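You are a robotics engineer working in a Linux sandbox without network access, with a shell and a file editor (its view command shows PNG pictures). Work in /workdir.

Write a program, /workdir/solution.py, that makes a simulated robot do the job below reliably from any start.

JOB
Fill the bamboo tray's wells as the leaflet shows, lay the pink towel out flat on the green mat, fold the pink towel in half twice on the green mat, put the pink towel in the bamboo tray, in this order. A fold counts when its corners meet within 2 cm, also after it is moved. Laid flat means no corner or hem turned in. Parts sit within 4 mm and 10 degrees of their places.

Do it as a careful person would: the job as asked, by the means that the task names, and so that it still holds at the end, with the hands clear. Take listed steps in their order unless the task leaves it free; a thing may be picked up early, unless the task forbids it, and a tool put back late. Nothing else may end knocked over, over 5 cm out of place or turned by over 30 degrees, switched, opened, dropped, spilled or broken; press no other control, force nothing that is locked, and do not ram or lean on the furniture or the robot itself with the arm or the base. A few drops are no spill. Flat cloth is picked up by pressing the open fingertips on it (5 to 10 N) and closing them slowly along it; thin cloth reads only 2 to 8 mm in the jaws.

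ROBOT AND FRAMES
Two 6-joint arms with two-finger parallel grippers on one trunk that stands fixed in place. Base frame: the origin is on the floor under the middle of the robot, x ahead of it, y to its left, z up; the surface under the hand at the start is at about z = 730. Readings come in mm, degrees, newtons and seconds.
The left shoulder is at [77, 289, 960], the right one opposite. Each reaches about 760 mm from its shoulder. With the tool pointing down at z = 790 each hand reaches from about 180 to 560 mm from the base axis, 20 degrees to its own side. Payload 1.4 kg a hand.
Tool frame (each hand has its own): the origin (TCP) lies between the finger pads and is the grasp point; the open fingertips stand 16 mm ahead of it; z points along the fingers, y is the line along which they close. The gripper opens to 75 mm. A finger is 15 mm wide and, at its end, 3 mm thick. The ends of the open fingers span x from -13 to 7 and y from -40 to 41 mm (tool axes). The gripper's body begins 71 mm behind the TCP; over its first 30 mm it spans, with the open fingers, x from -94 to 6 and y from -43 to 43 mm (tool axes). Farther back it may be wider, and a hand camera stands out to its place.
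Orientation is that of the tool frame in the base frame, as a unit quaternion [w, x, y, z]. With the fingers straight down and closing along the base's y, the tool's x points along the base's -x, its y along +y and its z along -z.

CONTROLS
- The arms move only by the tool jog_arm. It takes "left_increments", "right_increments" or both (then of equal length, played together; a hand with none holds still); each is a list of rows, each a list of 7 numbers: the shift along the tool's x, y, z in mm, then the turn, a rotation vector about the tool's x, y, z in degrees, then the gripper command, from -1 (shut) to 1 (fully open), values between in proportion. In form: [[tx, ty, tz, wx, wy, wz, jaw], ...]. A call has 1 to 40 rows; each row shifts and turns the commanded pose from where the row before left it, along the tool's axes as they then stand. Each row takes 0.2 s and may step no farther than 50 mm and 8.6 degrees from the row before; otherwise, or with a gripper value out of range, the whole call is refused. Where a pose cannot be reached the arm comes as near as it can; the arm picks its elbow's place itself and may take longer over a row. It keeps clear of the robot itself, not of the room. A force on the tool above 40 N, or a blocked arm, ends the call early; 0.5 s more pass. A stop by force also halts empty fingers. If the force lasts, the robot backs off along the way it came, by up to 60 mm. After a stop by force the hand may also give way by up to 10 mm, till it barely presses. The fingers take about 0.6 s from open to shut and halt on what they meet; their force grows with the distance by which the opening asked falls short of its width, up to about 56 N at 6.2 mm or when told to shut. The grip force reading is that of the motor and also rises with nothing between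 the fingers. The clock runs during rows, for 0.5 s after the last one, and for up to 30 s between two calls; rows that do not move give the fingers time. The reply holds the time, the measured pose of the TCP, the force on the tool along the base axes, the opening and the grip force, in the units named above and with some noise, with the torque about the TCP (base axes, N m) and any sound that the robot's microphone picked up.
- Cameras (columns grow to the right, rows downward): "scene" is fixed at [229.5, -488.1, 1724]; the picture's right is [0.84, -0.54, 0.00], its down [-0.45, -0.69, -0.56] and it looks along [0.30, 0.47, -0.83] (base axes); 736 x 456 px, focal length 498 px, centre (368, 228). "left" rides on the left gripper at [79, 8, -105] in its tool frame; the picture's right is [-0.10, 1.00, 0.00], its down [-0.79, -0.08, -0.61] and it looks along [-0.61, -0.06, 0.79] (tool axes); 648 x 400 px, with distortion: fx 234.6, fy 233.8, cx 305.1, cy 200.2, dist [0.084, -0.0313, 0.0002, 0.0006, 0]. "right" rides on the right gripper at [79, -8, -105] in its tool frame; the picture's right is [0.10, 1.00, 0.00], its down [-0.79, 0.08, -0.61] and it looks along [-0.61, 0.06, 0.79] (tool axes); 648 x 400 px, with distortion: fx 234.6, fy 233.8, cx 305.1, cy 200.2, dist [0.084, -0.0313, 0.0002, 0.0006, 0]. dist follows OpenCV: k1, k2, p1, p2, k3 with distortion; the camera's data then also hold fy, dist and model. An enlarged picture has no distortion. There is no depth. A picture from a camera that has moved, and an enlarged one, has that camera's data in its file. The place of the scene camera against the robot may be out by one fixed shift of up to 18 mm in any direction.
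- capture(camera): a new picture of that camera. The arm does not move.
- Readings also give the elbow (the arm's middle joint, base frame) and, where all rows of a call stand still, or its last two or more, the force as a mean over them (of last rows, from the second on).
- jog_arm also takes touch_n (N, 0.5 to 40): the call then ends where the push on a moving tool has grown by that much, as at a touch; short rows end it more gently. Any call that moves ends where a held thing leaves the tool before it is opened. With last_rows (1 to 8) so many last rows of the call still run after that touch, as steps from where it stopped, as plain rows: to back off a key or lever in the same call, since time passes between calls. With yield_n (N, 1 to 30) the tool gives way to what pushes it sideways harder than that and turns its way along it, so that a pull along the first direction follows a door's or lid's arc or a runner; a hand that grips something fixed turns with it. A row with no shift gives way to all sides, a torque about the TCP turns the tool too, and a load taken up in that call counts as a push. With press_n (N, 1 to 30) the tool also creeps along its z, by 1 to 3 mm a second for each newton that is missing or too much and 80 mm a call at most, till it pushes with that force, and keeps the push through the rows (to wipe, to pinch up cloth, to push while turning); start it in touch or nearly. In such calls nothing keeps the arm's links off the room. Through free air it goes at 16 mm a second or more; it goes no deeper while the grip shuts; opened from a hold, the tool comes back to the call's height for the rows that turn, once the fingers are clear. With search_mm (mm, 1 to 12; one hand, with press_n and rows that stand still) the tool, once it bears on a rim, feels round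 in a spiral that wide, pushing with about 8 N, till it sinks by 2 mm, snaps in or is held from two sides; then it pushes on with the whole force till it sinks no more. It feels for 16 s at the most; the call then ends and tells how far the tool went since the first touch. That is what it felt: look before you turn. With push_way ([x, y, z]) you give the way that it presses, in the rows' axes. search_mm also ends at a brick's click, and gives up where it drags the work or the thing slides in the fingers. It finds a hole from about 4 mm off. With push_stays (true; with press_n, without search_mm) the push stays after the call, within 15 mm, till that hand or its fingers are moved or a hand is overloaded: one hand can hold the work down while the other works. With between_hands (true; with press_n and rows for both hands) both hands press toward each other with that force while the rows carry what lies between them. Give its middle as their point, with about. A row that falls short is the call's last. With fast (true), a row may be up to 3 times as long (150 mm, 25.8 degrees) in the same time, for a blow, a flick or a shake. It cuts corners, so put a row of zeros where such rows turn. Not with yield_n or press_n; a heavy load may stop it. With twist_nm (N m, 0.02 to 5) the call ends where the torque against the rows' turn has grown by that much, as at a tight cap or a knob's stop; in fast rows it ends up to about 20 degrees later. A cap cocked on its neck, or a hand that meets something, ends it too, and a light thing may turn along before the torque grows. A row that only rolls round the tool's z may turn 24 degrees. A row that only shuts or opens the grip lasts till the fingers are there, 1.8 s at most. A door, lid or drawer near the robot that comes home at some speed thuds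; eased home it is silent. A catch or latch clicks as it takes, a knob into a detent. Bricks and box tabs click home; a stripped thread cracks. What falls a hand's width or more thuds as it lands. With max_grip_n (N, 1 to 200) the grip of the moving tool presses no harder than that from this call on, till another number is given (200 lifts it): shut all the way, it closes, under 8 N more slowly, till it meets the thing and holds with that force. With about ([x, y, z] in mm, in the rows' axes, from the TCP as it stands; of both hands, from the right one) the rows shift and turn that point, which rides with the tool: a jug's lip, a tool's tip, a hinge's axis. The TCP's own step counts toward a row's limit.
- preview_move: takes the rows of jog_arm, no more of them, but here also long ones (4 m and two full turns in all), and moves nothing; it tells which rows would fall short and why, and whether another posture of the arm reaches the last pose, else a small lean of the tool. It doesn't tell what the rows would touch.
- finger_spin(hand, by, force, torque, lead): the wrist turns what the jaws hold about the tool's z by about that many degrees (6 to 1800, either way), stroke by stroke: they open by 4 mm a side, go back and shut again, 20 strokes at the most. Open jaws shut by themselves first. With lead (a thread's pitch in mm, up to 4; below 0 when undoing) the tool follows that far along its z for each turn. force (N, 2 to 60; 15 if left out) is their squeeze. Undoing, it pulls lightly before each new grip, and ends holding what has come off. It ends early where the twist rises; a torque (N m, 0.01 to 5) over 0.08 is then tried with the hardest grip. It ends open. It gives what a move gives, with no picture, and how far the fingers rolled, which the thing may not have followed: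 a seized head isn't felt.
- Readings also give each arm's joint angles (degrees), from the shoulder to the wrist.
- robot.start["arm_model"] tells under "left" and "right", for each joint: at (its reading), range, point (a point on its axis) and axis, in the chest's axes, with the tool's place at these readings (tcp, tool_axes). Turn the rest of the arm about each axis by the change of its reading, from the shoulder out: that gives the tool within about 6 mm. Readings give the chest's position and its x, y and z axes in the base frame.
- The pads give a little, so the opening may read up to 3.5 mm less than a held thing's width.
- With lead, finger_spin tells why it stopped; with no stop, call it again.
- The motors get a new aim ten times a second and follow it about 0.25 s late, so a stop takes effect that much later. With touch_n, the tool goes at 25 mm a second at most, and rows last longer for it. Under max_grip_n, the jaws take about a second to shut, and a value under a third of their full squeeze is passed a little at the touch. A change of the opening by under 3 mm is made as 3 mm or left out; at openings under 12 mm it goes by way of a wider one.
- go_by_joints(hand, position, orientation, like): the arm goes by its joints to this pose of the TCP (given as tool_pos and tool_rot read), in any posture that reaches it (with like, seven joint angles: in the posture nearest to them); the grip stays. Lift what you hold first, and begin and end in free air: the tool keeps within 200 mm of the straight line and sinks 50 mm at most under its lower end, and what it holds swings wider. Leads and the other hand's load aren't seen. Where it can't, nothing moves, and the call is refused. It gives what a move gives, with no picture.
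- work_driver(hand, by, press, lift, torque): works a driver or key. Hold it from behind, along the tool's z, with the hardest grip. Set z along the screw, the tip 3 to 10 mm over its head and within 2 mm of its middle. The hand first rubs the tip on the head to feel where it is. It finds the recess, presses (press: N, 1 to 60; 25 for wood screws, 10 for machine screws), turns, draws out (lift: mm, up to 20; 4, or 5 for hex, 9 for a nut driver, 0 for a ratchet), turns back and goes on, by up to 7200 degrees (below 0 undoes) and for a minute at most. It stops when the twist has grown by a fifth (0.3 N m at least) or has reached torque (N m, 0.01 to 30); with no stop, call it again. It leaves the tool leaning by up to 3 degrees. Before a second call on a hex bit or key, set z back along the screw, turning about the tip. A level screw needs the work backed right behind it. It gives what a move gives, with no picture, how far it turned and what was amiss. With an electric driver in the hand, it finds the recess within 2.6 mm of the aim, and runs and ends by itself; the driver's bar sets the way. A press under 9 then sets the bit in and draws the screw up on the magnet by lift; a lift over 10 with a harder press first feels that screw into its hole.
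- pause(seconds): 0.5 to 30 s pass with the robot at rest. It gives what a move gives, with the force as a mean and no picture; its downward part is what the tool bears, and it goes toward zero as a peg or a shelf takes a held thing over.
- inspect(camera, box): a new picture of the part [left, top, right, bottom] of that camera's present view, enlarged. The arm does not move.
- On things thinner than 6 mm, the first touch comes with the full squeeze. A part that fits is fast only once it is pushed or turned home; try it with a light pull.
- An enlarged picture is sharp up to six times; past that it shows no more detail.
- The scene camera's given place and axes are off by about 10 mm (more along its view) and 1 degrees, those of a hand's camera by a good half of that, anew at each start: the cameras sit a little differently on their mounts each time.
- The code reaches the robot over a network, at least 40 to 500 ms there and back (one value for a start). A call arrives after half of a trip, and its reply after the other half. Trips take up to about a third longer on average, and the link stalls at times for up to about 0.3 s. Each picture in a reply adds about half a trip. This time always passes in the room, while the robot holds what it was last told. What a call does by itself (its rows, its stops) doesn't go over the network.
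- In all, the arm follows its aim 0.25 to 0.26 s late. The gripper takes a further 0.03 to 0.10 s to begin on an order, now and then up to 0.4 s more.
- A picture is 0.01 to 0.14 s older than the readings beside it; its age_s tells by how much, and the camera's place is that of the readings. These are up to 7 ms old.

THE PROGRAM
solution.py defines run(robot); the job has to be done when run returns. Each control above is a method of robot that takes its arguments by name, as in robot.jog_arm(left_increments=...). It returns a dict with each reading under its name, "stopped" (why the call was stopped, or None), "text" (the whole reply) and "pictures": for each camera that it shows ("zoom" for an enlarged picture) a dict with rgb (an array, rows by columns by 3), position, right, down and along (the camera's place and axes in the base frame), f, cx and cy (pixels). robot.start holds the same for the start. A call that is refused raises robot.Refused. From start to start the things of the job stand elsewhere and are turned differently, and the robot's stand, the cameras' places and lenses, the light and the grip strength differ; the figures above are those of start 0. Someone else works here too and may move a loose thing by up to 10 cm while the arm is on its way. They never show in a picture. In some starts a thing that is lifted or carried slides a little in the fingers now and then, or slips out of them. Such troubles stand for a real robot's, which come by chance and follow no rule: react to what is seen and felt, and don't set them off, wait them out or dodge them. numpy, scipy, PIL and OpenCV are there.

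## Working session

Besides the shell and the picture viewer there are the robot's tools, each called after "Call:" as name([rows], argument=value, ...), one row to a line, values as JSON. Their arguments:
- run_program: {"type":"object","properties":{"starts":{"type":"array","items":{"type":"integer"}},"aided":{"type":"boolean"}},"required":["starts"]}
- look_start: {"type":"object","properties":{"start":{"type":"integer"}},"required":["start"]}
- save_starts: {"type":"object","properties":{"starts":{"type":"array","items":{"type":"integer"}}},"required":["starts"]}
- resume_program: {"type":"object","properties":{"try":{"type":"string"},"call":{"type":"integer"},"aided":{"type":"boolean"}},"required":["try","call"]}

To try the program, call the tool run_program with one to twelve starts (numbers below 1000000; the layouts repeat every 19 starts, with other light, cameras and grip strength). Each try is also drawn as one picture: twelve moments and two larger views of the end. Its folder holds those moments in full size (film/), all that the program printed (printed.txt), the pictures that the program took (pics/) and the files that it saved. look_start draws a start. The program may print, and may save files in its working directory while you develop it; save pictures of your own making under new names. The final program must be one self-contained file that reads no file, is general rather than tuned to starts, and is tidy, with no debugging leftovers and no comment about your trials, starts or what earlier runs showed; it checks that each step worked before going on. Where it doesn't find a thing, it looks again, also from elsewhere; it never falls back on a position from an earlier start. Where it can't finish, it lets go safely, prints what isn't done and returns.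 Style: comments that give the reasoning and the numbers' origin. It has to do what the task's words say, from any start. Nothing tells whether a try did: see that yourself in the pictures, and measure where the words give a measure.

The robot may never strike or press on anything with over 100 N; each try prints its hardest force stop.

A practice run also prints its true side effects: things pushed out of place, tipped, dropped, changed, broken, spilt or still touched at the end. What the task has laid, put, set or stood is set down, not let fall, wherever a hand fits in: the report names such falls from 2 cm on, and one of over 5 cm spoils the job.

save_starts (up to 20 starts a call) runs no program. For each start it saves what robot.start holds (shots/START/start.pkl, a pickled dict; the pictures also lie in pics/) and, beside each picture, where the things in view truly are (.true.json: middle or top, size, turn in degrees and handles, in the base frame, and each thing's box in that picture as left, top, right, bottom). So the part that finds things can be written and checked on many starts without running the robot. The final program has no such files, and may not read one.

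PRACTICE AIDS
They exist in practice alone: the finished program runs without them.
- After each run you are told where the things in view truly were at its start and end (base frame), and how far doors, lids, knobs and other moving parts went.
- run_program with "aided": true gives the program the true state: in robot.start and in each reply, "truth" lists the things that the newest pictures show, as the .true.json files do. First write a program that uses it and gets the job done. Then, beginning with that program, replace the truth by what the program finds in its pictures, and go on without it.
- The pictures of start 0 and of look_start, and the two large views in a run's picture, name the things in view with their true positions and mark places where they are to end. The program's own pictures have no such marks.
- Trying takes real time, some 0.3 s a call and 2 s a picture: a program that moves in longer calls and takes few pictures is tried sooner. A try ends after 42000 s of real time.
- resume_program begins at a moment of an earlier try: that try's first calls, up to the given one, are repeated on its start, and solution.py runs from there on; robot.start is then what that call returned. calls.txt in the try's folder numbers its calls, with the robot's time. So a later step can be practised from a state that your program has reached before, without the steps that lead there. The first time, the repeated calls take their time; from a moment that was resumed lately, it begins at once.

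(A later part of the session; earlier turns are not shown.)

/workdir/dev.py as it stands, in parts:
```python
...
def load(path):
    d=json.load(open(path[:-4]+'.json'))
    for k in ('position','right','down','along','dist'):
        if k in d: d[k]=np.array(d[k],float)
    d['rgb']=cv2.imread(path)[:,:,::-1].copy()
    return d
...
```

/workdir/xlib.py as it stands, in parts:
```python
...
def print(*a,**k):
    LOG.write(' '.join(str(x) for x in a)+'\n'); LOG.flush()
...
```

```bash
cd /workdir; cat > t55.py <<'E'
"""flip table"""
import re,glob,sys,numpy as np
def nums(s): return [float(x) for x in re.findall(r'-?\d+\.?\d*',re.sub(r'np\.float64|c\d\[','[',s))]
rows=[]
for f in sorted(sum((glob.glob(f'runs/{r}_*/log.txt') for r in sys.argv[1:]),[])):
    L=[l.split(' ',2)[-1] for l in open(f).read().split('\n')]
    for i,l in enumerate(L):
        if l.startswith('Q unrolled'):
            g=lambda key:next((x[len(key):] for x in L[i::-1] if x.startswith(key)),'')
            P,S=nums(g('PINCH left pressed')),nums(g('PINCH left shut')); E=nums(g('END')); U=nums(l)
            F=[nums(x[2:]) for x in L[:i] if x.startswith('F1')][-2:]; sh=nums(g('SHEET 1'))
            top=lambda A: A[4:7] if A[6]>=A[9] else A[7:10]
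            bot=lambda A: A[7:10] if A[6]>=A[9] else A[4:7]
            try: print(f"{f.split('/')[1][1:].replace('start',''):6s} L{sh[1]:.0f},{sh[2]:.0f} W{sh[3]:.0f},{sh[4]:.0f} F",*[f'{a:.0f},{b:.0f}' for a,b in F],'| P',f'{P[4]:.0f},{P[5]:.0f} {P[7]:.0f},{P[8]:.0f} S {S[4]:.0f},{S[5]:.0f} {S[7]:.0f},{S[8]:.0f} dS {S[0]:.0f},{S[1]:.0f} w{S[3]}','W',g('W ').split()[0],f'| E sw{E[2]:.0f} {E[3]:.0f},{E[4]:.0f} {E[5]:.0f},{E[6]:.0f} | U',*[f'{U[k]:.0f},{U[k+1]:.0f}' for k in (3,6,9)],f'm{U[12]:.0f}')
            except Exception as e: print(f,e)
E
python t55.py 093 094 095 101
```

```text
93_2   L412,416 W143,144 F 0,-7 4,-7 | P -43,-35 -51,-31 S -44,-19 -50,-13 dS -3,-1 w7.6 W 6.2 | E sw-8 -5,-15 1,-15 | U 0,-7 21,-8 3,-10 m22
93_4   L410,412 W146,149 F 2,-7 7,-5 | P -50,-35 -55,-29 S -49,-19 -43,-32 dS -2,-2 w5.0 W 4.2 | E sw-10 -9,-21 1,-19 | U 2,-7 12,-13 -7,-18 m19
93_5   L413,410 W141,143 F 1,-9 5,-8 | P -47,-34 -54,-29 S -47,-16 -51,-21 dS -1,-2 w7.5 W 5.4 | E sw-15 -5,-23 0,-22 | U 1,-8 16,-11 -5,-13 m21
93_6   L406,414 W142,151 F 0,-8 4,-5 | P -44,-41 -49,-37 S -38,-33 -43,-30 dS -2,2 w8.4 W 7.2 | E sw-10 -7,-17 -1,-18 | U -1,-8 -73,-7 -62,-6 m74
93_9   L411,402 W142,145 F 0,-8 3,-5 | P -48,-35 -53,-32 S -44,-16 -47,-27 dS -5,-0 w9.3 W 8.1 | E sw-8 -8,-15 -1,-15 | U 1,-9 15,-8 -2,-8 m17
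94_0   L410,407 W138,143 F 4,-17 6,-6 | P -46,-39 -51,-34 S -41,-25 -48,-21 dS -4,-1 w9.4 W 6.8 | E sw-7 -2,-18 11,-16 | U 4,-17 -6,-14 -20,-10 m25
94_10  L418,407 W140,142 F 3,-11 4,-4 | P -47,-29 -51,-25 S -35,-24 -42,-21 dS -2,1 w7.0 W 6.1 | E sw-11 -5,-17 3,-14 | U 4,-10 -10,-6 -20,-2 m25
94_11  L416,406 W139,141 F 5,-9 8,-6 | P -49,-35 -55,-26 S -42,-26 -48,-25 dS -3,-2 w8.8 W 7.7 | E sw-7 -4,-15 0,-12 | U 4,-8 -7,-6 -16,-3 m21
94_14  L422,410 W146,135 F 10,-3 13,-14 | P -42,-35 -54,-19 S -32,-25 -44,-24 dS -6,5 w8.2 W 6.5 | E sw-9 -9,-26 -7,-18 | U 9,-3 2,9 -6,18 m26
94_7   L414,407 W141,141 F 4,-13 7,-10 | P -41,-35 -50,-28 S -37,-22 -45,-19 dS -5,-0 w8.2 W 6.2 | E sw-10 -9,-18 4,-15 | U 3,-12 -12,7 4,2 m24
94_8   L415,416 W143,145 F -8,14 8,-13 | P -39,-34 -53,-25 S -24,-25 -40,-26 dS -2,2 w8.5 W 6.5 | E sw-7 -6,-18 9,-11 | U 9,-12 -12,-11 -17,5 m31
95_19  L414,404 W150,151 F -1,-11 2,-5 | P -50,-30 -55,-28 S -44,-23 -46,-30 dS -2,-0 w8.9 W 8.6 | E sw2 -3,10 -5,-1 | U -1,-10 3,-3 -11,1 m15
95_20  L407,411 W135,148 F -3,11 0,-8 | P -47,-28 -56,-24 S -37,-30 -45,-31 dS -2,-1 w8.5 W 6.8 | E sw3 1,10 0,2 | U 0,-7 0,-2 -10,6 m16
95_21  L412,411 W145,144 F 0,-9 4,-6 | P -46,-29 -51,-25 S -43,-14 -41,-24 dS -6,0 w6.4 W 4.0 | E sw4 -0,9 -0,-0 | U 0,-9 -186,-27 -33,0 m188
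95_23  L417,407 W143,144 F 4,-11 10,-2 | P -51,-19 -50,-29 S -38,-31 -40,-27 dS -4,4 w9.9 W 6.4 | E sw2 -2,13 2,3 | U 4,-10 -1,-7 -7,-4 m13
95_26  L413,409 W142,139 F -8,17 6,-7 | P -39,-29 -56,-20 S -29,-26 -45,-25 dS -3,6 w6.6 W 5.9 | E sw3 -4,13 1,5 | U 6,-8 -9,14 -1,1 m27
95_27  L415,407 W140,143 F 3,-7 7,-6 | P -51,-31 -58,-24 S -46,-25 -51,-25 dS -2,-1 w8.7 W 8.1 | E sw4 -0,11 2,4 | U 2,-7 -11,6 1,2 m18
95_31  L412,410 W148,147 F -2,-8 5,-6 | P -47,-29 -53,-25 S -43,-20 -45,-22 dS -3,1 w9.7 W 7.9 | E sw2 3,7 0,-0 | U -2,-8 -13,3 3,2 m16
95_32  L412,406 W144,147 F -8,13 4,-6 | P -40,-29 -52,-19 S -28,-30 -33,-28 dS -4,6 w7.0 W 6.2 | E sw3 -2,8 1,1 | U 4,-6 -3,-5 -10,6 m18
95_33  L413,406 W145,145 F -2,-11 4,-8 | P -50,-30 -57,-25 S -47,-19 -51,-23 dS -2,-0 w8.6 W 7.2 | E sw7 2,12 1,2 | U -1,-10 2,-4 -13,0 m15
95_36  L412,409 W146,144 F 0,-16 2,-12 | P -45,-28 -57,-25 S -35,-25 -46,-28 dS -4,3 w8.6 W 6.8 | E sw3 -1,16 -2,1 | U 0,-14 -6,-11 -14,1 m21
01_38  L407,405 W140,141 F -2,9 0,-9 | P -46,-34 -55,-31 S -36,-39 -45,-35 dS -4,-0 w11.6 W 7.7 | E sw2 -1,9 -2,-0 | U 0,-9 9,-14 -1,-6 m17
01_38  L406,399 W140,142 F 2,-10 -1,-14 | P -47,-34 -57,-31 S -37,-39 -47,-36 dS -4,-0 w11.7 W 7.4 | E sw2 -5,12 -8,-2 | U -2,-13 10,-20 3,-10 m22
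01_39  L410,421 W138,140 F 2,-6 -4,-10 | P -51,-34 -57,-33 S -45,-33 -48,-34 dS -3,2 w10.0 W 7.2 | E sw-3 2,10 -1,1 | U 26,-3 -3,-9 8,-2 m30
01_40  L409,404 W145,147 F -4,9 1,-11 | P -43,-33 -53,-29 S -39,-30 -46,-24 dS -6,3 w9.5 W 7.4 | E sw5 0,13 0,3 | U 1,-10 22,-10 9,-2 m24
01_40  L415,414 W141,145 F 9,-8 2,-11 | P -47,-31 -54,-22 S -39,-26 -45,-20 dS -4,2 w8.4 W 6.7 | E sw2 -4,11 -1,1 | U 2,-11 -12,-9 3,-11 m16
01_41  L411,412 W142,144 F 2,-7 7,-5 | P -50,-32 -56,-25 S -37,-28 -42,-31 dS -1,-1 w8.4 W 8.0 | E sw4 -2,8 0,1 | U 2,-7 18,-4 4,-4 m18
01_41  L413,410 W144,150 F 3,-13 -3,-22 | P -43,-33 -54,-31 S -41,-22 -49,-30 dS -5,-1 w9.6 W 7.6 | E sw2 -1,23 -5,2 | U 9,-26 -5,-21 -10,-20 m28
01_43  L408,396 W144,144 F -1,-13 2,-11 | P -44,-32 -54,-29 S -42,-14 -47,-28 dS -3,-2 w10.8 W 7.4 | E sw3 -1,12 -3,-1 | U -1,-13 9,-13 -9,-7 m19
01_44  L413,397 W144,145 F 1,-23 -2,-13 | P -43,-31 -57,-32 S -36,-35 -44,-37 dS -1,-1 w11.8 W 7.6 | E sw3 -2,25 -2,3 | U -1,-22 10,-13 -4,-6 m22
01_46  L414,418 W133,141 F 1,-5 5,-5 | P -52,-35 -56,-31 S -44,-8 -41,-33 dS -5,-0 w9.1 W 8.4 | E sw-1 2,6 2,2 | U 1,-4 -88,8 -63,-7 m90
01_46  L413,417 W143,142 F 4,-10 1,-13 | P -48,-32 -58,-27 S -45,-22 -54,-18 dS -3,0 w9.8 W 7.0 | E sw3 2,13 2,1 | U 1,-12 21,-9 7,-1 m23
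01_47  L407,405 W144,149 F -1,-17 0,-7 | P -47,-29 -55,-30 S -46,-4 -45,-18 dS -3,-0 w8.9 W 7.9 | E sw3 -3,17 -6,0 | U -1,-16 5,-14 -14,-9 m20
01_49  L409,405 W142,141 F -6,7 2,-8 | P -48,-31 -56,-24 S -40,-29 -47,-27 dS -1,-2 w7.3 W 6.6 | E sw4 -2,9 -1,1 | U 1,-8 -3,-7 -16,-6 m17
01_49  L409,404 W141,140 F 3,-7 -1,-8 | P -50,-34 -57,-31 S -39,-6 -45,-36 dS -3,-2 w9.3 W 8.7 | E sw4 -4,6 -5,-1 | U -2,-7 10,-7 1,-2 m12
```

```bash
cd /workdir; cat > t56.py <<'E'
"""first fold table"""
import re,glob,sys,numpy as np
def nums(s): return [float(x) for x in re.findall(r'-?\d+\.?\d*',re.sub(r'np\.float64|c\d\[','[',s))]
for f in sorted(sum((glob.glob(f'runs/{r}_*/log.txt') for r in sys.argv[1:]),[])):
    L=[l.split(' ',2)[-1] for l in open(f).read().split('\n')]
    for i,l in enumerate(L):
        if l.startswith('LEAN'):
            g=lambda key:next((x[len(key):] for x in L[i::-1] if x.startswith(key)),'')
            n=lambda key:next((x[len(key):] for x in L[i:] if x.startswith(key)),'')
            sh=nums(g('SHEET 0')); H=[nums(g('HANG '+h)) for h in('left','right')]; P=[nums(g(f'PINCH {h} pressed')) for h in('left','right')];S=[nums(g(f'PINCH {h} shut')) for h in('left','right')]
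            t=n('TOWEL seen'); C=np.array(nums(t)[:12]).reshape(4,3); C0=np.array(nums(g('TOWEL seen'))[:12]).reshape(4,3)
            out=''
            for side in (1,-1):
                k=[j for j in range(4) if (C0[j,1]-C0[:,1].mean())*side>0]; k.sort(key=lambda j:C0[j,0])  # near (=bottom), far (=top)
                d=C[k[1]]-C[k[0]]; out+=f' {d[1]:3.0f},{d[0]:3.0f} z{C[k[0],2]-730:.0f}/{C[k[1],2]-730:.0f}'
            hs=''
            for h in H:
                a,b=sorted([h[:4],h[4:8]],key=lambda v:v[0]); hs+=f' [{a[0]:.0f},{a[1]:.0f},{a[3]:.0f} {b[0]:.0f},{b[1]:.0f},{b[3]:.0f}]'
            print(f"{f.split('/')[1][1:].replace('start',''):6s} A{sh[0]:.0f} L{sh[1]:.0f},{sh[2]:.0f} W{sh[3]:.0f},{sh[4]:.0f} g{max(sh[5:9]):.0f} wv{sh[9]:.0f} d{sh[12]:.0f} | off",*[f'{(p[5]+p[8])/2:.0f}/{abs(p[5]-p[8]):.0f}' if len(p)>9 else '?' for p in P],'w',*[s[3] for s in S],hs,l[5:],'|',out)
E
python t56.py 093 095 101
```

```text
93_2   A116 L420,412 W275,279 g9 wv4 d89 | off 2/273 0/269 w 6.4 3.9  [-16,9,124 9,8,121] [-0,-12,123 12,-13,127] 27 22 |    0,  7 z8/3  -4,  7 z5/3
93_4   A115 L415,408 W277,278 g10 wv6 d87 | off 4/274 -0/269 w 3.5 4.0  [-14,10,125 4,7,122] [-6,-10,122 15,-12,128] 29 20 |   -2,  7 z8/3  -7,  5 z19/3
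93_5   A114 L410,407 W278,274 g8 wv6 d87 | off 2/269 -3/274 w 3.6 3.7  [-25,6,121 2,4,119] [-3,-10,119 14,-10,124] 22 16 |   -1,  9 z8/3  -5,  8 z6/3
93_6   A113 L418,404 W272,273 g8 wv3 d88 | off 3/270 -3/272 w 3.6 3.8  [-25,10,123 7,10,120] [-7,-12,121 -1,-15,125] 17 7 |    0,  8 z9/3  -4,  5 z7/4
95_19  A114 L401,420 W272,279 g7 wv3 d90 | off 1/272 0/270 w 3.8 3.6  [-16,11,121 9,8,121] [-4,-10,121 7,-12,125] 26 20 |    1, 11 z9/3  -2,  5 z8/3
95_20  A114 L417,404 W279,277 g11 wv7 d89 | off 2/274 0/274 w 3.8 4.0  [-19,8,124 1,7,121] [4,-10,119 10,-11,123] 31 1 |    0,  8 z8/3  -4, 11 z3/4
95_21  A114 L418,403 W277,273 g5 wv3 d91 | off -0/267 -2/276 w 5.6 5.6  [-11,10,126 13,5,122] [5,-14,118 13,-17,126] 29 24 |    0,  9 z8/3  -4,  6 z6/3
95_23  A116 L412,418 W273,276 g4 wv4 d88 | off 1/272 -0/269 w 4.2 4.0  [-3,11,126 13,5,124] [-25,-9,120 15,-17,127] 31 21 |   -4, 11 z7/3 -10,  2 z24/3
95_26  A115 L408,413 W271,281 g10 wv9 d88 | off 1/278 -1/252 w 3.8 4.2  [-8,10,123 12,4,123] [6,-6,122 14,-16,123] 29 20 |   -6,  7 z7/3  -8, 17 z3/3
95_27  A114 L409,409 W271,275 g10 wv5 d90 | off 1/274 2/272 w 5.6 5.9  [-16,21,123 10,16,124] [-9,-13,125 -1,-18,125] 25 7 |   -3,  7 z8/3  -7,  6 z4/3
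95_30  A114 L413,397 W282,279 g9 wv6 d91 | off 4/271 0/274 w 4.0 4.3  [-12,12,126 2,5,122] [14,3,121 20,-17,125] 31 22 |   -3, 11 z7/3  -8,  7 z6/3
95_31  A114 L415,413 W271,274 g12 wv4 d87 | off 2/271 -6/264 w 4.0 4.0  [-12,8,124 8,8,123] [10,-8,118 18,-10,126] 29 24 |    2,  8 z8/3  -5,  6 z5/3
95_32  A113 L401,405 W285,282 g10 wv5 d88 | off 1/270 6/271 w 4.2 6.7  [-7,15,125 8,10,123] [8,-13,120 25,-23,127] 31 23 |   -4,  6 z11/3  -9, 13 z3/3
95_33  A115 L420,412 W279,277 g10 wv4 d84 | off 0/270 1/274 w 3.6 3.8  [-17,11,122 7,9,120] [4,-4,119 9,-7,125] 26 24 |    1, 11 z8/3  -4,  8 z4/3
95_36  A114 L401,417 W276,278 g5 wv4 d93 | off 2/273 0/273 w 5.8 6.4  [-1,8,123 12,8,120] [-5,-16,122 5,-16,124] 29 18 |    0, 16 z8/3  -2, 12 z11/3
01_38  A114 L416,399 W279,277 g9 wv4 d88 | off 2/271 -1/276 w 4.0 3.9  [-6,11,120 8,7,121] [-6,-16,120 0,-15,123] 26 20 |    0,  9 z7/3  -2,  9 z3/3
01_38  A113 L400,416 W276,273 g6 wv4 d90 | off 2/271 0/277 w 3.9 4.2  [-3,9,120 3,9,116] [-4,-9,123 5,-12,124] 26 20 |    1, 14 z10/5  -2, 10 z9/3
01_39  A116 L413,408 W280,275 g7 wv3 d90 | off -0/271 1/276 w 4.0 3.6  [-6,9,124 7,12,122] [2,-13,124 8,-13,125] 32 2 |    4, 10 z8/5  -2,  6 z9/3
01_40  A114 L422,401 W280,280 g13 wv6 d87 | off 3/270 4/277 w 6.1 4.0  [-8,13,122 0,8,119] [-8,-18,121 7,-20,125] 29 24 |   -1, 11 z6/3  -4,  9 z3/5
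01_40  A114 L405,408 W276,277 g4 wv2 d86 | off 2/277 -2/272 w 4.0 4.0  [-10,19,123 14,12,122] [-6,-11,125 12,-20,127] 29 23 |   -3, 11 z11/4  -9,  8 z7/3
01_41  A115 L418,407 W277,279 g10 wv5 d87 | off 0/274 1/272 w 3.6 5.6  [-22,10,123 5,8,122] [4,-13,119 14,-17,124] 28 21 |   -2,  7 z8/3  -7,  5 z7/3
01_41  A112 L400,416 W283,267 g8 wv4 d92 | off -2/269 2/275 w 4.0 4.0  [-8,11,121 7,12,121] [-9,-14,123 13,-16,123] 30 20 |    2, 22 z10/3  -3, 13 z12/3
01_43  A115 L404,422 W274,275 g7 wv2 d90 | off 2/271 0/277 w 3.6 3.6  [-6,7,121 1,8,119] [-1,-11,120 5,-13,123] 26 20 |    1, 13 z8/3  -2, 11 z6/3
01_44  A113 L404,417 W275,273 g8 wv2 d90 | off -0/271 0/275 w 3.4 3.8  [-4,7,123 8,2,120] [1,-13,121 7,-11,123] 19 10 |   -1, 23 z6/3   2, 13 z4/3
01_46  A115 L413,420 W270,275 g7 wv3 d88 | off 0/272 2/275 w 5.9 3.8  [-15,18,126 11,16,126] [-3,-11,125 5,-14,128] 25 7 |   -1,  5 z8/3  -5,  5 z7/3
01_46  A115 L408,417 W271,273 g4 wv2 d90 | off 1/274 0/277 w 3.8 3.8  [-1,15,124 14,12,123] [-11,-15,127 -6,-19,127] 24 7 |   -1, 13 z10/4  -4, 10 z6/3
01_47  A113 L409,418 W270,270 g7 wv2 d89 | off 0/273 2/273 w 3.6 5.6  [-9,9,122 -2,11,117] [-13,-12,125 9,-16,125] 31 21 |    1, 17 z9/3   0,  7 z9/3
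01_49  A113 L419,399 W273,277 g12 wv12 d91 | off 4/272 -8/256 w 3.6 3.9  [-20,10,123 1,6,120] [4,-9,119 12,-14,123] 31 23 |   -2,  8 z8/3  -6,  7 z3/3
01_49  A113 L407,415 W279,269 g8 wv4 d91 | off -6/245 1/278 w 3.6 3.8  [-18,5,122 -9,6,115] [-12,-13,124 6,-15,123] 31 22 |    1,  8 z11/5  -3,  7 z8/3
```

```bash
cd /workdir; python qs.py 095 | cut -c1-90; for r in 38 40 43 44 47 48; do echo == $r; ./lg 101_start$r 'SHEET 0|PAIR' 170 | sed -E 's/^#([0-9]+) [0-9]+s/#\1/; s/ mid .*//' | head -11 | tail -9; done; cat cv.py
```

```text
5_19 k0 36 T 59 S 110 S 114 |F -1,-11 2,-5 w8.6 |U -1,-10 3,-3 -11,1 m15 |B -3,-10 1,-5 -1
5_20 k0 31 T 63 65 S 114 |F -3,11 0,-8 w6.8 |U 0,-7 0,-2 -10,6 m16 |B 0,-7 0,-2 -14,4 m17 
5_21 k5 35 T 63 S 114 |F 0,-9 4,-6 w4.0 |U 0,-9 -186,-27 -33,0 m188 T 33 T 33 T 32 T 32 T 
5_22 k5
5_23 k5 34 T 60 S 116 |F 4,-11 10,-2 w6.4 |U 4,-10 -1,-7 -7,-4 m13 |B 3,-11 -4,-10 -11,-7 
5_26 k0 30 T 63 S 115 |F -8,17 6,-7 w5.9 |U 6,-8 -9,14 -1,1 m27 |B 5,-8 -15,9 -2,0 m26 w10
5_27 k0 34 T 62 S 114 |F 3,-7 7,-6 w8.1 |U 2,-7 -11,6 1,2 m18 |B 2,-8 -15,2 1,1 m21 w12.9 
5_30 k5 34 T 68 S 113 S 114 |F 3,-11 8,-7 S 58 S 58 S 57 S 59 S 58 T 54 S 48 S
5_31 k0 32 T 59 S 114 |F -2,-8 5,-6 w7.9 |U -2,-8 -13,3 3,2 m16 |B -4,-7 -17,-1 0,0 m17 w1
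5_32 k5 31 T 59 T 73 S 115 113 |F -8,13 4,-6 w6.2 |U 4,-6 -3,-5 -10,6 m18 |B 3,-8 -5,-6 -1
5_33 k0 32 T 62 S 115 |F -2,-11 4,-8 w7.2 |U -1,-10 2,-4 -13,0 m15 |B -3,-10 0,-6 -17,-3 m
5_36 k0 33 T 73 S 114 S 114 |F 0,-16 2,-12 w6.8 |U 0,-14 -6,-11 -14,1 m21 |B 0,-15 -6,-12 
== 38
#190 PAIR -4.5 [575.6 108.1 735. ] [ 328.5 -134.   735. ] True [0.0, 0.0]
#190 PAIR -15.0 [575.6 108.1 735. ] [ 295.1 -123.1  735. ] True [0.0, 6.0]
#217 SHEET 0 area 105 L [388. 335.] W [266. 272.] gaps [17.  4.  1.  7.] wav 27.2
#217 PAIR -10.3 [313.  348.4 735. ] [315.4 -15.5 735. ] False [0.0, 0.0]
#217 PAIR -16.0 [582. 350. 735.] [586.3 -22.1 735. ] True [0.0, 15.0]
#217 PAIR -30.8 [313.  348.4 735. ] [378.5 -56.8 735. ] False [0.0, 0.0]
#246 SHEET 0 area 114 L [417. 419.] W [272. 274.] gaps [21.  4.  4.  2.] wav 11.1
#246 PAIR 80.0 [558.4 354.4 735. ] [561.  -61.1 735. ] True [0.0, 10.0]
#275 SHEET 0 area 114 L [416. 399.] W [279. 277.] gaps [1. 8. 2. 9.] wav 4.2
== 40
#188 PAIR -6.1 [582.5 -36.8 735. ] [ 281.5 -238.2  735. ] True [15.0, 0.0]
#188 PAIR -29.0 [582.5 -36.8 735. ] [ 250.8 -205.5  735. ] True [15.0, 0.0]
#188 PAIR -51.3 [419.9 149.8 735. ] [ 250.8 -205.5  735. ] False [0.0, 20.0]
#218 SHEET 0 area 113 L [410. 401.] W [268. 272.] gaps [14.  5.  2.  7.] wav 15.5
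#218 PAIR -1.5 [555.7 337.3 735. ] [542.8 -60.5 735. ] True [0.0, 5.0]
#218 PAIR 7.8 [290.6 351.7 735. ] [309.2 -64.6 735. ] False [10.0, 0.0]
#246 SHEET 0 area 111 L [389. 411.] W [260. 265.] gaps [1. 4. 1. 1.] wav 15.0
#246 PAIR 62.5 [560.2 340.1 735. ] [504.4 -64.3 735. ] True [0.0, 0.0]
#246 PAIR 19.5 [301.1 352.  735. ] [250.9 -40.7 735. ] False [5.0, 25.0]
== 43
#199 PAIR 7.9 [612.7  17.2 735. ] [ 323.7 -200.9  735. ] True [20.0, 0.0]
#226 SHEET 0 area 106 L [396. 361.] W [241. 274.] gaps [8. 7. 2. 4.] wav 33.7
#226 PAIR 25.8 [597.6 318.6 735. ] [564.2 -71.  735. ] True [0.0, 10.0]
#226 PAIR -17.1 [322.  344.9 735. ] [362.5 -63.4 735. ] False [0.0, 0.0]
#256 SHEET 0 area 111 L [412. 372.] W [272. 280.] gaps [ 3.  9.  1. 11.] wav 13.2
#256 PAIR 77.3 [314.8 346.7 735. ] [316.7 -63.  735. ] False [0.0, 0.0]
#286 SHEET 0 area 115 L [404. 422.] W [274. 275.] gaps [3. 2. 7. 2.] wav 1.9
#358 SHEET 0 area 28 L [188. 199.] W [147. 145.] gaps [10.  4.  6.  8.] wav 4.2
#378 SHEET 0 area 28 L [192. 193.] W [148. 147.] gaps [10.  3.  9.  8.] wav 4.7
== 44
#206 PAIR 13.0 [657.8  12.6 735. ] [ 361.7 -212.5  735. ] True [31.0, 0.0]
#206 PAIR -50.2 [468.7 178.8 735. ] [ 361.7 -212.5  735. ] False [0.0, 0.0]
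#233 SHEET 0 area 113 L [412. 404.] W [269. 266.] gaps [14.  5.  1.  5.] wav 14.4
#233 PAIR 66.4 [631.5 346.8 735. ] [604.3 -55.3 735. ] True [5.0, 20.0]
#233 PAIR 15.5 [366.3 362.3 735. ] [363.  -54.8 735. ] False [0.0, 0.0]
#262 SHEET 0 area 113 L [413. 380.] W [276. 270.] gaps [2. 6. 1. 6.] wav 15.9
#262 PAIR 78.8 [352.1 350.1 735. ] [352.9 -66.5 735. ] False [0.0, 0.0]
#290 SHEET 0 area 113 L [404. 417.] W [275. 273.] gaps [2. 4. 8. 2.] wav 2.2
#361 SHEET 0 area 29 L [302. 281.] W [28. 94.] gaps [ 7. 35. 22. 10.] wav 24.8
== 47
#190 PAIR 21.4 [543.5  88.2 735. ] [ 289.3 -203.   735. ] True [0.0, 18.0]
#190 PAIR -47.0 [326.7 203.5 735. ] [ 289.3 -203.   735. ] False [0.0, 0.0]
#220 SHEET 0 area 111 L [415. 389.] W [270. 279.] gaps [ 3.  0.  1. 10.] wav 6.4
#220 PAIR 76.5 [283.  376.5 735. ] [258.5 -35.3 735. ] False [0.0, 15.0]
#220 PAIR 14.9 [551.3 342.3 735. ] [530.5 -37.5 735. ] True [0.0, 5.0]
#249 SHEET 0 area 104 L [404. 414.] W [265. 242.] gaps [6. 3. 4. 1.] wav 18.7
#249 PAIR 80.0 [504.2 354.6 735. ] [516.8 -62.  735. ] True [0.0, 0.0]
#249 PAIR 46.5 [268. 348. 735.] [252.2 -46.8 735. ] False [5.0, 15.0]
#275 SHEET 0 area 105 L [407. 396.] W [262. 233.] gaps [1. 1. 2. 1.] wav 19.7
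== 48
#184 PAIR 7.5 [574.  103.1 735. ] [ 299.5 -132.1  735. ] True [10.0, 11.0]
#213 SHEET 0 area 108 L [405. 353.] W [266. 269.] gaps [12.  4.  3.  9.] wav 29.6
#213 PAIR -9.1 [282.9 370.6 735. ] [309.9 -46.4 735. ] False [5.0, 5.0]
#213 PAIR -58.2 [557.3 321.  735. ] [562.4 -13.7 735. ] True [0.0, inf]
#236 SHEET 0 area 109 L [402. 372.] W [273. 273.] gaps [1. 3. 4. 8.] wav 23.9
#236 PAIR 47.7 [285.1 372.5 735. ] [264.7 -26.2 735. ] False [5.0, 10.0]
#266 SHEET 0 area 102 L [407. 424.] W [237. 232.] gaps [5. 3. 5. 1.] wav 5.2
#266 PAIR 26.0 [257.7 345.3 735. ] [268.4 -54.  735. ] False [15.0, 10.0]
#266 PAIR 73.0 [490.8 362.  735. ] [500.9 -59.3 735. ] True [0.0, 0.0]
"""cloth views: cv.py runs [cols] [scale] [max]"""
from kv import *
from lib import *
ims=[]
for r in sys.argv[1].split(','):
    K=kept(r); n=0
    for i,p in enumerate(K):
        if p.tag!='cloth': continue
        n+=1
        if len(sys.argv)>4 and str(n) not in sys.argv[4].split(','): continue
        mid=(p.outline.max(0)+p.outline.min(0))/2; pl=Plan(mid[:2]-(210,270),mid[:2]+(210,270),1); im=pl.view(p,735)
        if K[i-2].tag=='look':
            o=pl.view(K[i-2],735); m=im.max(-1)<6; im[m]=o[m]
        im=u8(im); px=lambda q:np.int32((q[...,:2]-pl.low)[...,::-1])
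        cv2.polylines(im,[px(p.outline)],True,(255,255,0))
        for t in p.tips: cv2.line(im,px(t[0]),px(t[0]+20*t[1]),(0,0,255),2)
        C=tr(p,'pink towel','own_corners')
        im=u8(im[::-1,::-1]); f=lambda q:(np.array([540,420])-px(q)).tolist()
        if C is not None:
            C=C+at_height(p.state[36:39],0)-at_height(tr(p,'green mat','top'),0)
            for k,q in enumerate(C): cv2.circle(im,f(q),3,(255,0,0),-1); cv2.putText(im,str(k),f(q),0,.7,(255,255,255),2)
        sc=float(sys.argv[3]) if len(sys.argv)>3 else .7
        ims.append(label(cv2.resize(im,None,fx=sc,fy=sc,interpolation=cv2.INTER_AREA),f'{r.split("start")[-1]} #{p.n} {p.area/1000:.0f}'))
save('b',mont(ims,int(sys.argv[2]) if len(sys.argv)>2 else 4))
```

```bash
cd /workdir; python cv.py 101_start38,101_start40,101_start43,101_start44,101_start47,101_start48 4 0.66 2,3,4,5
```

```text
(no output)
```

View /workdir/v/b.png

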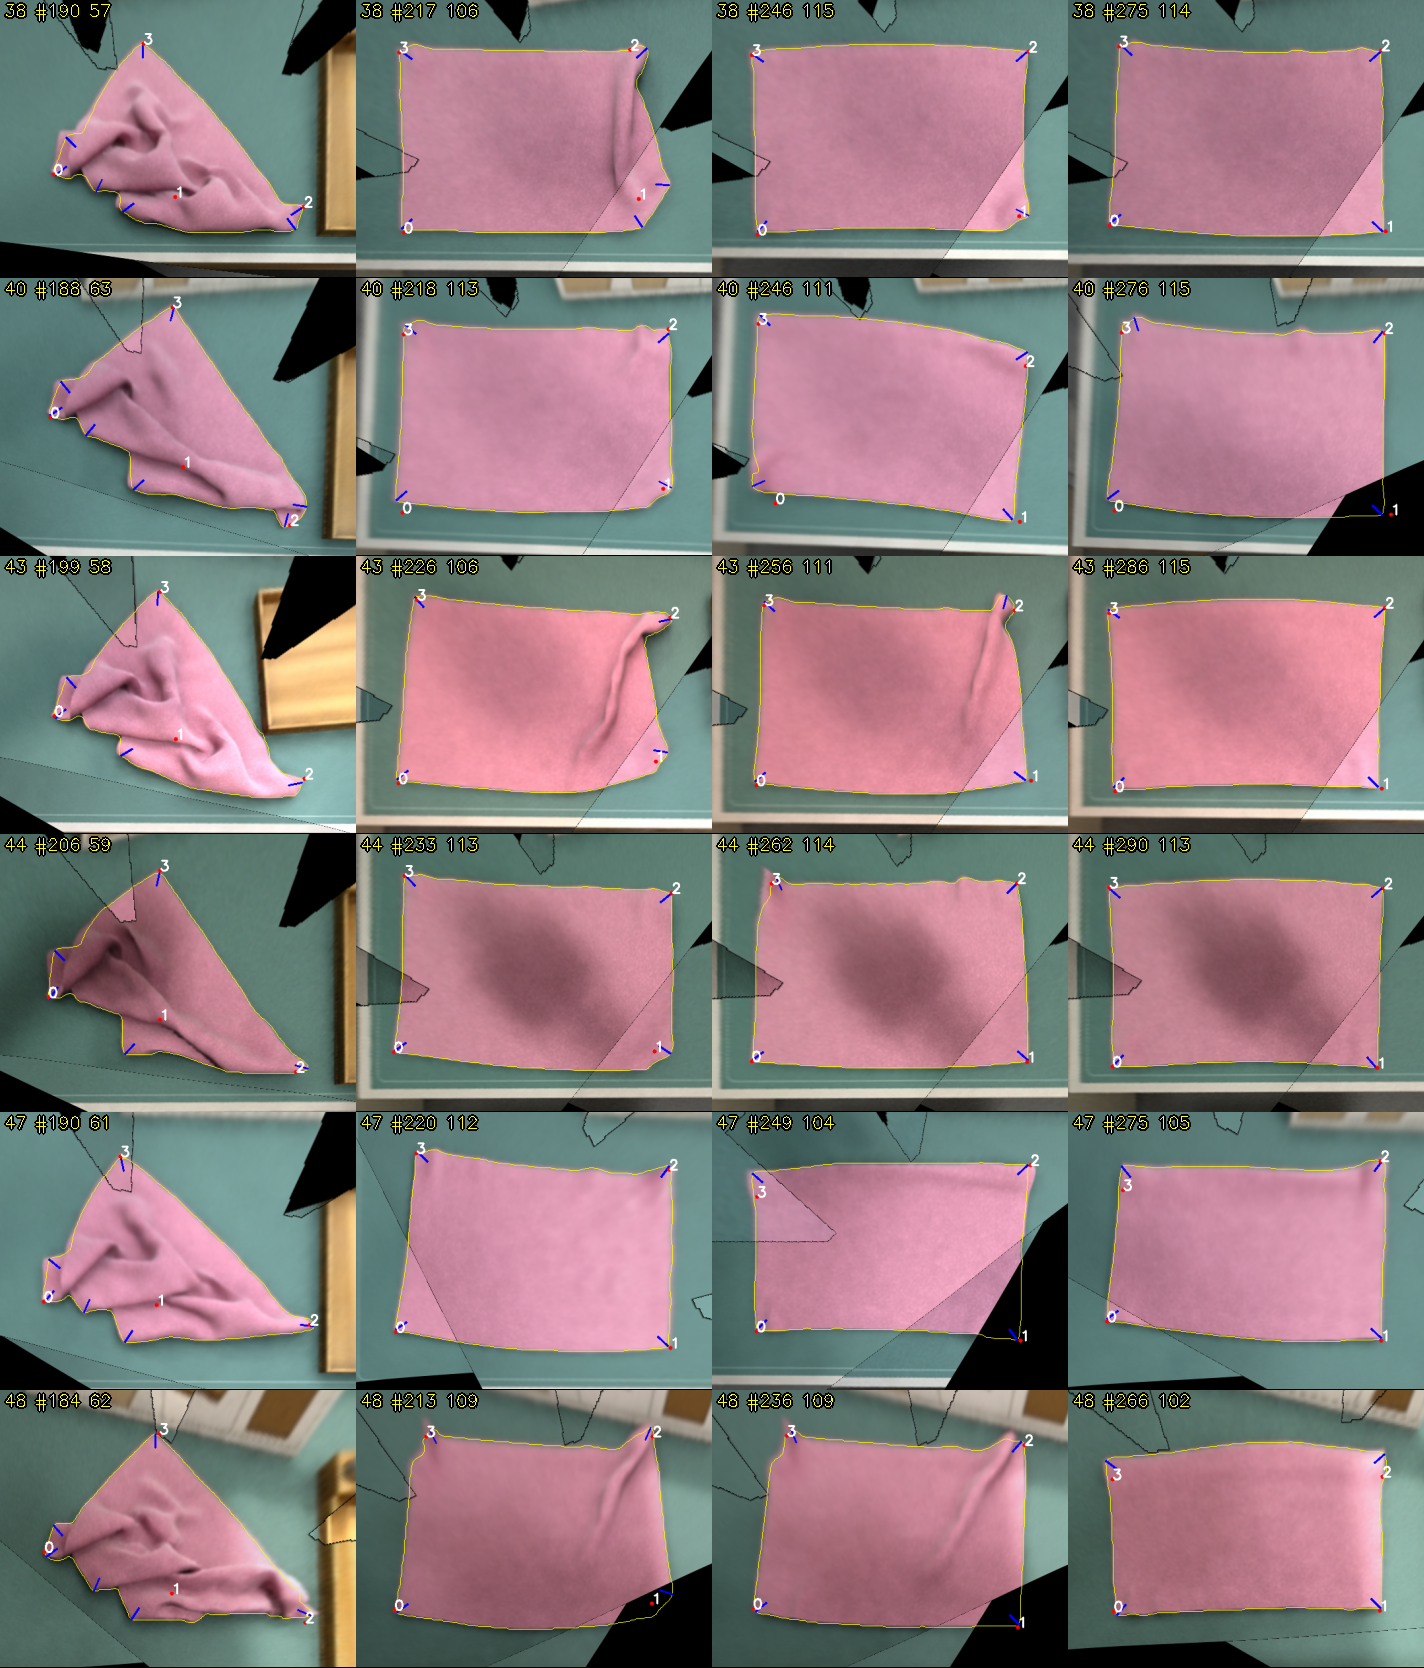

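```bash
cd /workdir; for r in 38 43 44 47 48; do echo == $r; ./lg 101_start$r 'TOWEL hang|TOWEL laid|SPAN hang' 400 | sed -E 's/^#([0-9]+) [0-9]+s/#\1/; s/\] None.*//; s/\] \[.*top/ top/; s/ sides.*//' | head -12 | tail -9 | cut -c1-150; done; python - <<'E'
import pickle,numpy as np
np.set_printoptions(suppress=True,precision=0)
for r in (38,43,44,47,48,49,39):
    st=pickle.load(open(f'/workdir/runs/101_start{r}/states.pkl','rb'))[200]; print(r,st['leaflet'],st['cal']['state'][36:42])
E
```

```text
== 38
#238 SPAN hang 331.2 (3.6, 55.8, -0.5) (3.6, 56.2, 3.4)
#238 TOWEL hang [[594, 320, 998], [620, -16, 1018], [585, -52, 816], [633, 345, 796]] 0.21 top 1050.0
#239 TOWEL laid [[282, 326, 733], [320, -17, 734], [561, -58, 733], [556, 361, 734]] 0.95 top 771.0
#267 SPAN hang 330.8 (3.6, 55.7, -0.2) (3.5, 56.0, 1.5)
#267 TOWEL hang [[257, 343, 783], [247, -66, 803], [267, -21, 1012], [264, 321, 1010]] 0.19 top 1038.0
#268 TOWEL laid [[306, 362, 733], [295, -56, 733], [566, -27, 732], [575, 324, 733]] 0.96 top 755.0
#374 SPAN hang 331.4 (6.1, 50.9, -0.9) (6.9, 48.7, 1.9)
#374 TOWEL hang [[240, -29, 954], [257, 302, 877], [227, 357, 996], [201, -25, 903]] 0.29 top 1040.0
#375 TOWEL laid [[495, -29, 735], [451, 308, 738], [529, 353, 733], [401, -34, 733]] 0.49 top 765.0
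== 43
#218 SPAN hang 316.7 (3.6, 48.0, -2.1) (4.8, 51.9, 4.8)
#218 TOWEL hang [[189, 337, 805], [252, -26, 795], [270, -16, 1002], [250, 306, 1007]] 0.17 top 1042.0
#219 TOWEL laid [[312, 352, 733], [346, -41, 733], [580, -18, 733], [565, 317, 733]] 0.88 top 764.0
#248 SPAN hang 326.7 (3.6, 53.6, -1.4) (4.8, 58.4, 3.4)
#248 TOWEL hang [[201, 333, 783], [270, -57, 825], [258, -12, 1019], [263, 315, 1009]] 0.17 top 1050.0
#249 TOWEL laid [[306, 351, 733], [313, -65, 733], [564, -18, 734], [576, 317, 733]] 0.92 top 762.0
#278 SPAN hang 331.1 (3.8, 46.1, 0.8) (3.6, 45.8, 2.3)
#278 TOWEL hang [[599, 319, 998], [599, -18, 991], [603, -61, 795], [634, 348, 794]] 0.2 top 1033.0
#279 TOWEL laid [[286, 323, 733], [291, -28, 733], [566, -57, 733], [558, 361, 733]] 0.96 top 756.0
== 44
#225 SPAN hang 320.3 (3.4, 52.8, -0.4) (3.4, 56.5, 3.0)
#225 TOWEL hang [[256, 346, 811], [303, -31, 805], [296, -25, 1015], [308, 315, 1008]] 0.17 top 1047.0
#226 TOWEL laid [[368, 363, 733], [366, -32, 733], [599, -25, 733], [618, 329, 733]] 0.95 top 759.0
#254 SPAN hang 329.3 (3.4, 60.0, -1.8) (3.4, 54.7, -0.7)
#254 TOWEL hang [[268, 335, 781], [308, -63, 814], [310, -22, 1013], [309, 315, 1008]] 0.19 top 1044.0
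#255 TOWEL laid [[351, 351, 733], [348, -66, 733], [617, -37, 731], [620, 313, 733]] 0.96 top 755.0
#282 SPAN hang 334.1 (3.8, 51.8, 0.2) (3.4, 56.4, -1.7)
#282 TOWEL hang [[647, 315, 993], [652, -19, 996], [664, -62, 800], [673, 338, 795]] 0.17 top 1037.0
#283 TOWEL laid [[331, 323, 734], [332, -29, 733], [604, -62, 733], [605, 354, 734]] 0.95 top 755.0
== 47
#239 SPAN hang 332.2 (3.7, 50.4, 0.1) (4.0, 51.0, -2.4)
#239 TOWEL hang [[579, 328, 1001], [572, -15, 1011], [593, -58, 815], [611, 349, 794]] 0.22 top 1040.0
#240 TOWEL laid [[278, 329, 735], [270, -10, 739], [531, -57, 733], [484, 357, 733]] 0.85 top 755.0
#267 SPAN hang 326.9 (3.7, 50.8, -0.2) (6.3, 19.8, 1.5)
#267 TOWEL hang [[227, 367, 822], [247, -28, 792], [266, -12, 1023], [227, 337, 1009]] 0.19 top 1036.0
#268 TOWEL laid [[331, 376, 733], [299, -40, 735], [568, -18, 753], [534, 337, 733]] 0.86 top 762.0
#304 SPAN hang 328.9 (3.7, 50.9, 0.1) (4.2, 51.5, 3.1)
#304 TOWEL hang [[580, 326, 997], [565, -15, 1006], [586, -60, 813], [609, 351, 792]] 0.21 top 1033.0
#305 TOWEL laid [[276, 327, 735], [278, -10, 749], [546, -59, 733], [553, 358, 733]] 0.95 top 760.0
== 48
#258 SPAN hang 331.3 (3.6, 59.6, -0.7) (4.0, 57.5, 1.0)
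#258 TOWEL hang [[519, 318, 1006], [525, -25, 1003], [533, -69, 810], [552, 339, 798]] 0.22 top 1037.0
#259 TOWEL laid [[258, 317, 733], [268, -33, 734], [465, -62, 734], [461, 347, 733]] 0.84 top 754.0
#286 SPAN hang 331.8 (3.4, 54.1, -0.1) (2.2, 57.6, 0.8)
#286 TOWEL hang [[169, 358, 840], [224, -45, 810], [229, -45, 988], [222, 335, 995]] 0.17 top 1034.0
#287 TOWEL laid [[324, 367, 733], [304, -51, 733], [515, -41, 734], [543, 351, 737]] 0.81 top 755.0
#317 SPAN hang 333.1 (3.8, 46.3, -0.2) (3.6, 59.6, 2.3)
#317 TOWEL hang [[516, 316, 1005], [524, -31, 998], [509, -49, 793], [534, 356, 798]] 0.22 top 1034.0
#318 TOWEL laid [[261, 318, 736], [267, -29, 738], [461, -55, 734], [458, 348, 733]] 0.82 top 756.0
38 [690. -55.  10.] [ 562.   59.   -0.  451. -261.  -91.]
43 [685. -65.  -8.] [ 563.  -39.   -0.  509. -301. -175.]
44 [760. -85.  16.] [ 610.  -33.    0.  501. -354.  -90.]
47 [ 605. -120.   -2.] [ 494.    7.   -0.  385. -315.  -90.]
48 [590.  90. -14.] [ 463.   72.    1.  358. -251.  -89.]
49 [660. -30.   2.] [ 508.  124.    1.  407. -199.  -89.]
39 [595. 110.   2.] [ 451.  166.    0.  341. -155.  -90.]
```

```bash
cd /workdir; python cv.py 101_start41,101_start49,101_start46 6 0.5 4,5,6,7,8,9,10,11,12,13,14,15; cp v/b.png v/c.png; python cv.py 101_start38,101_start40,101_start39 6 0.5 7,8,9,10,11,12
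```

```text
(no output)
```

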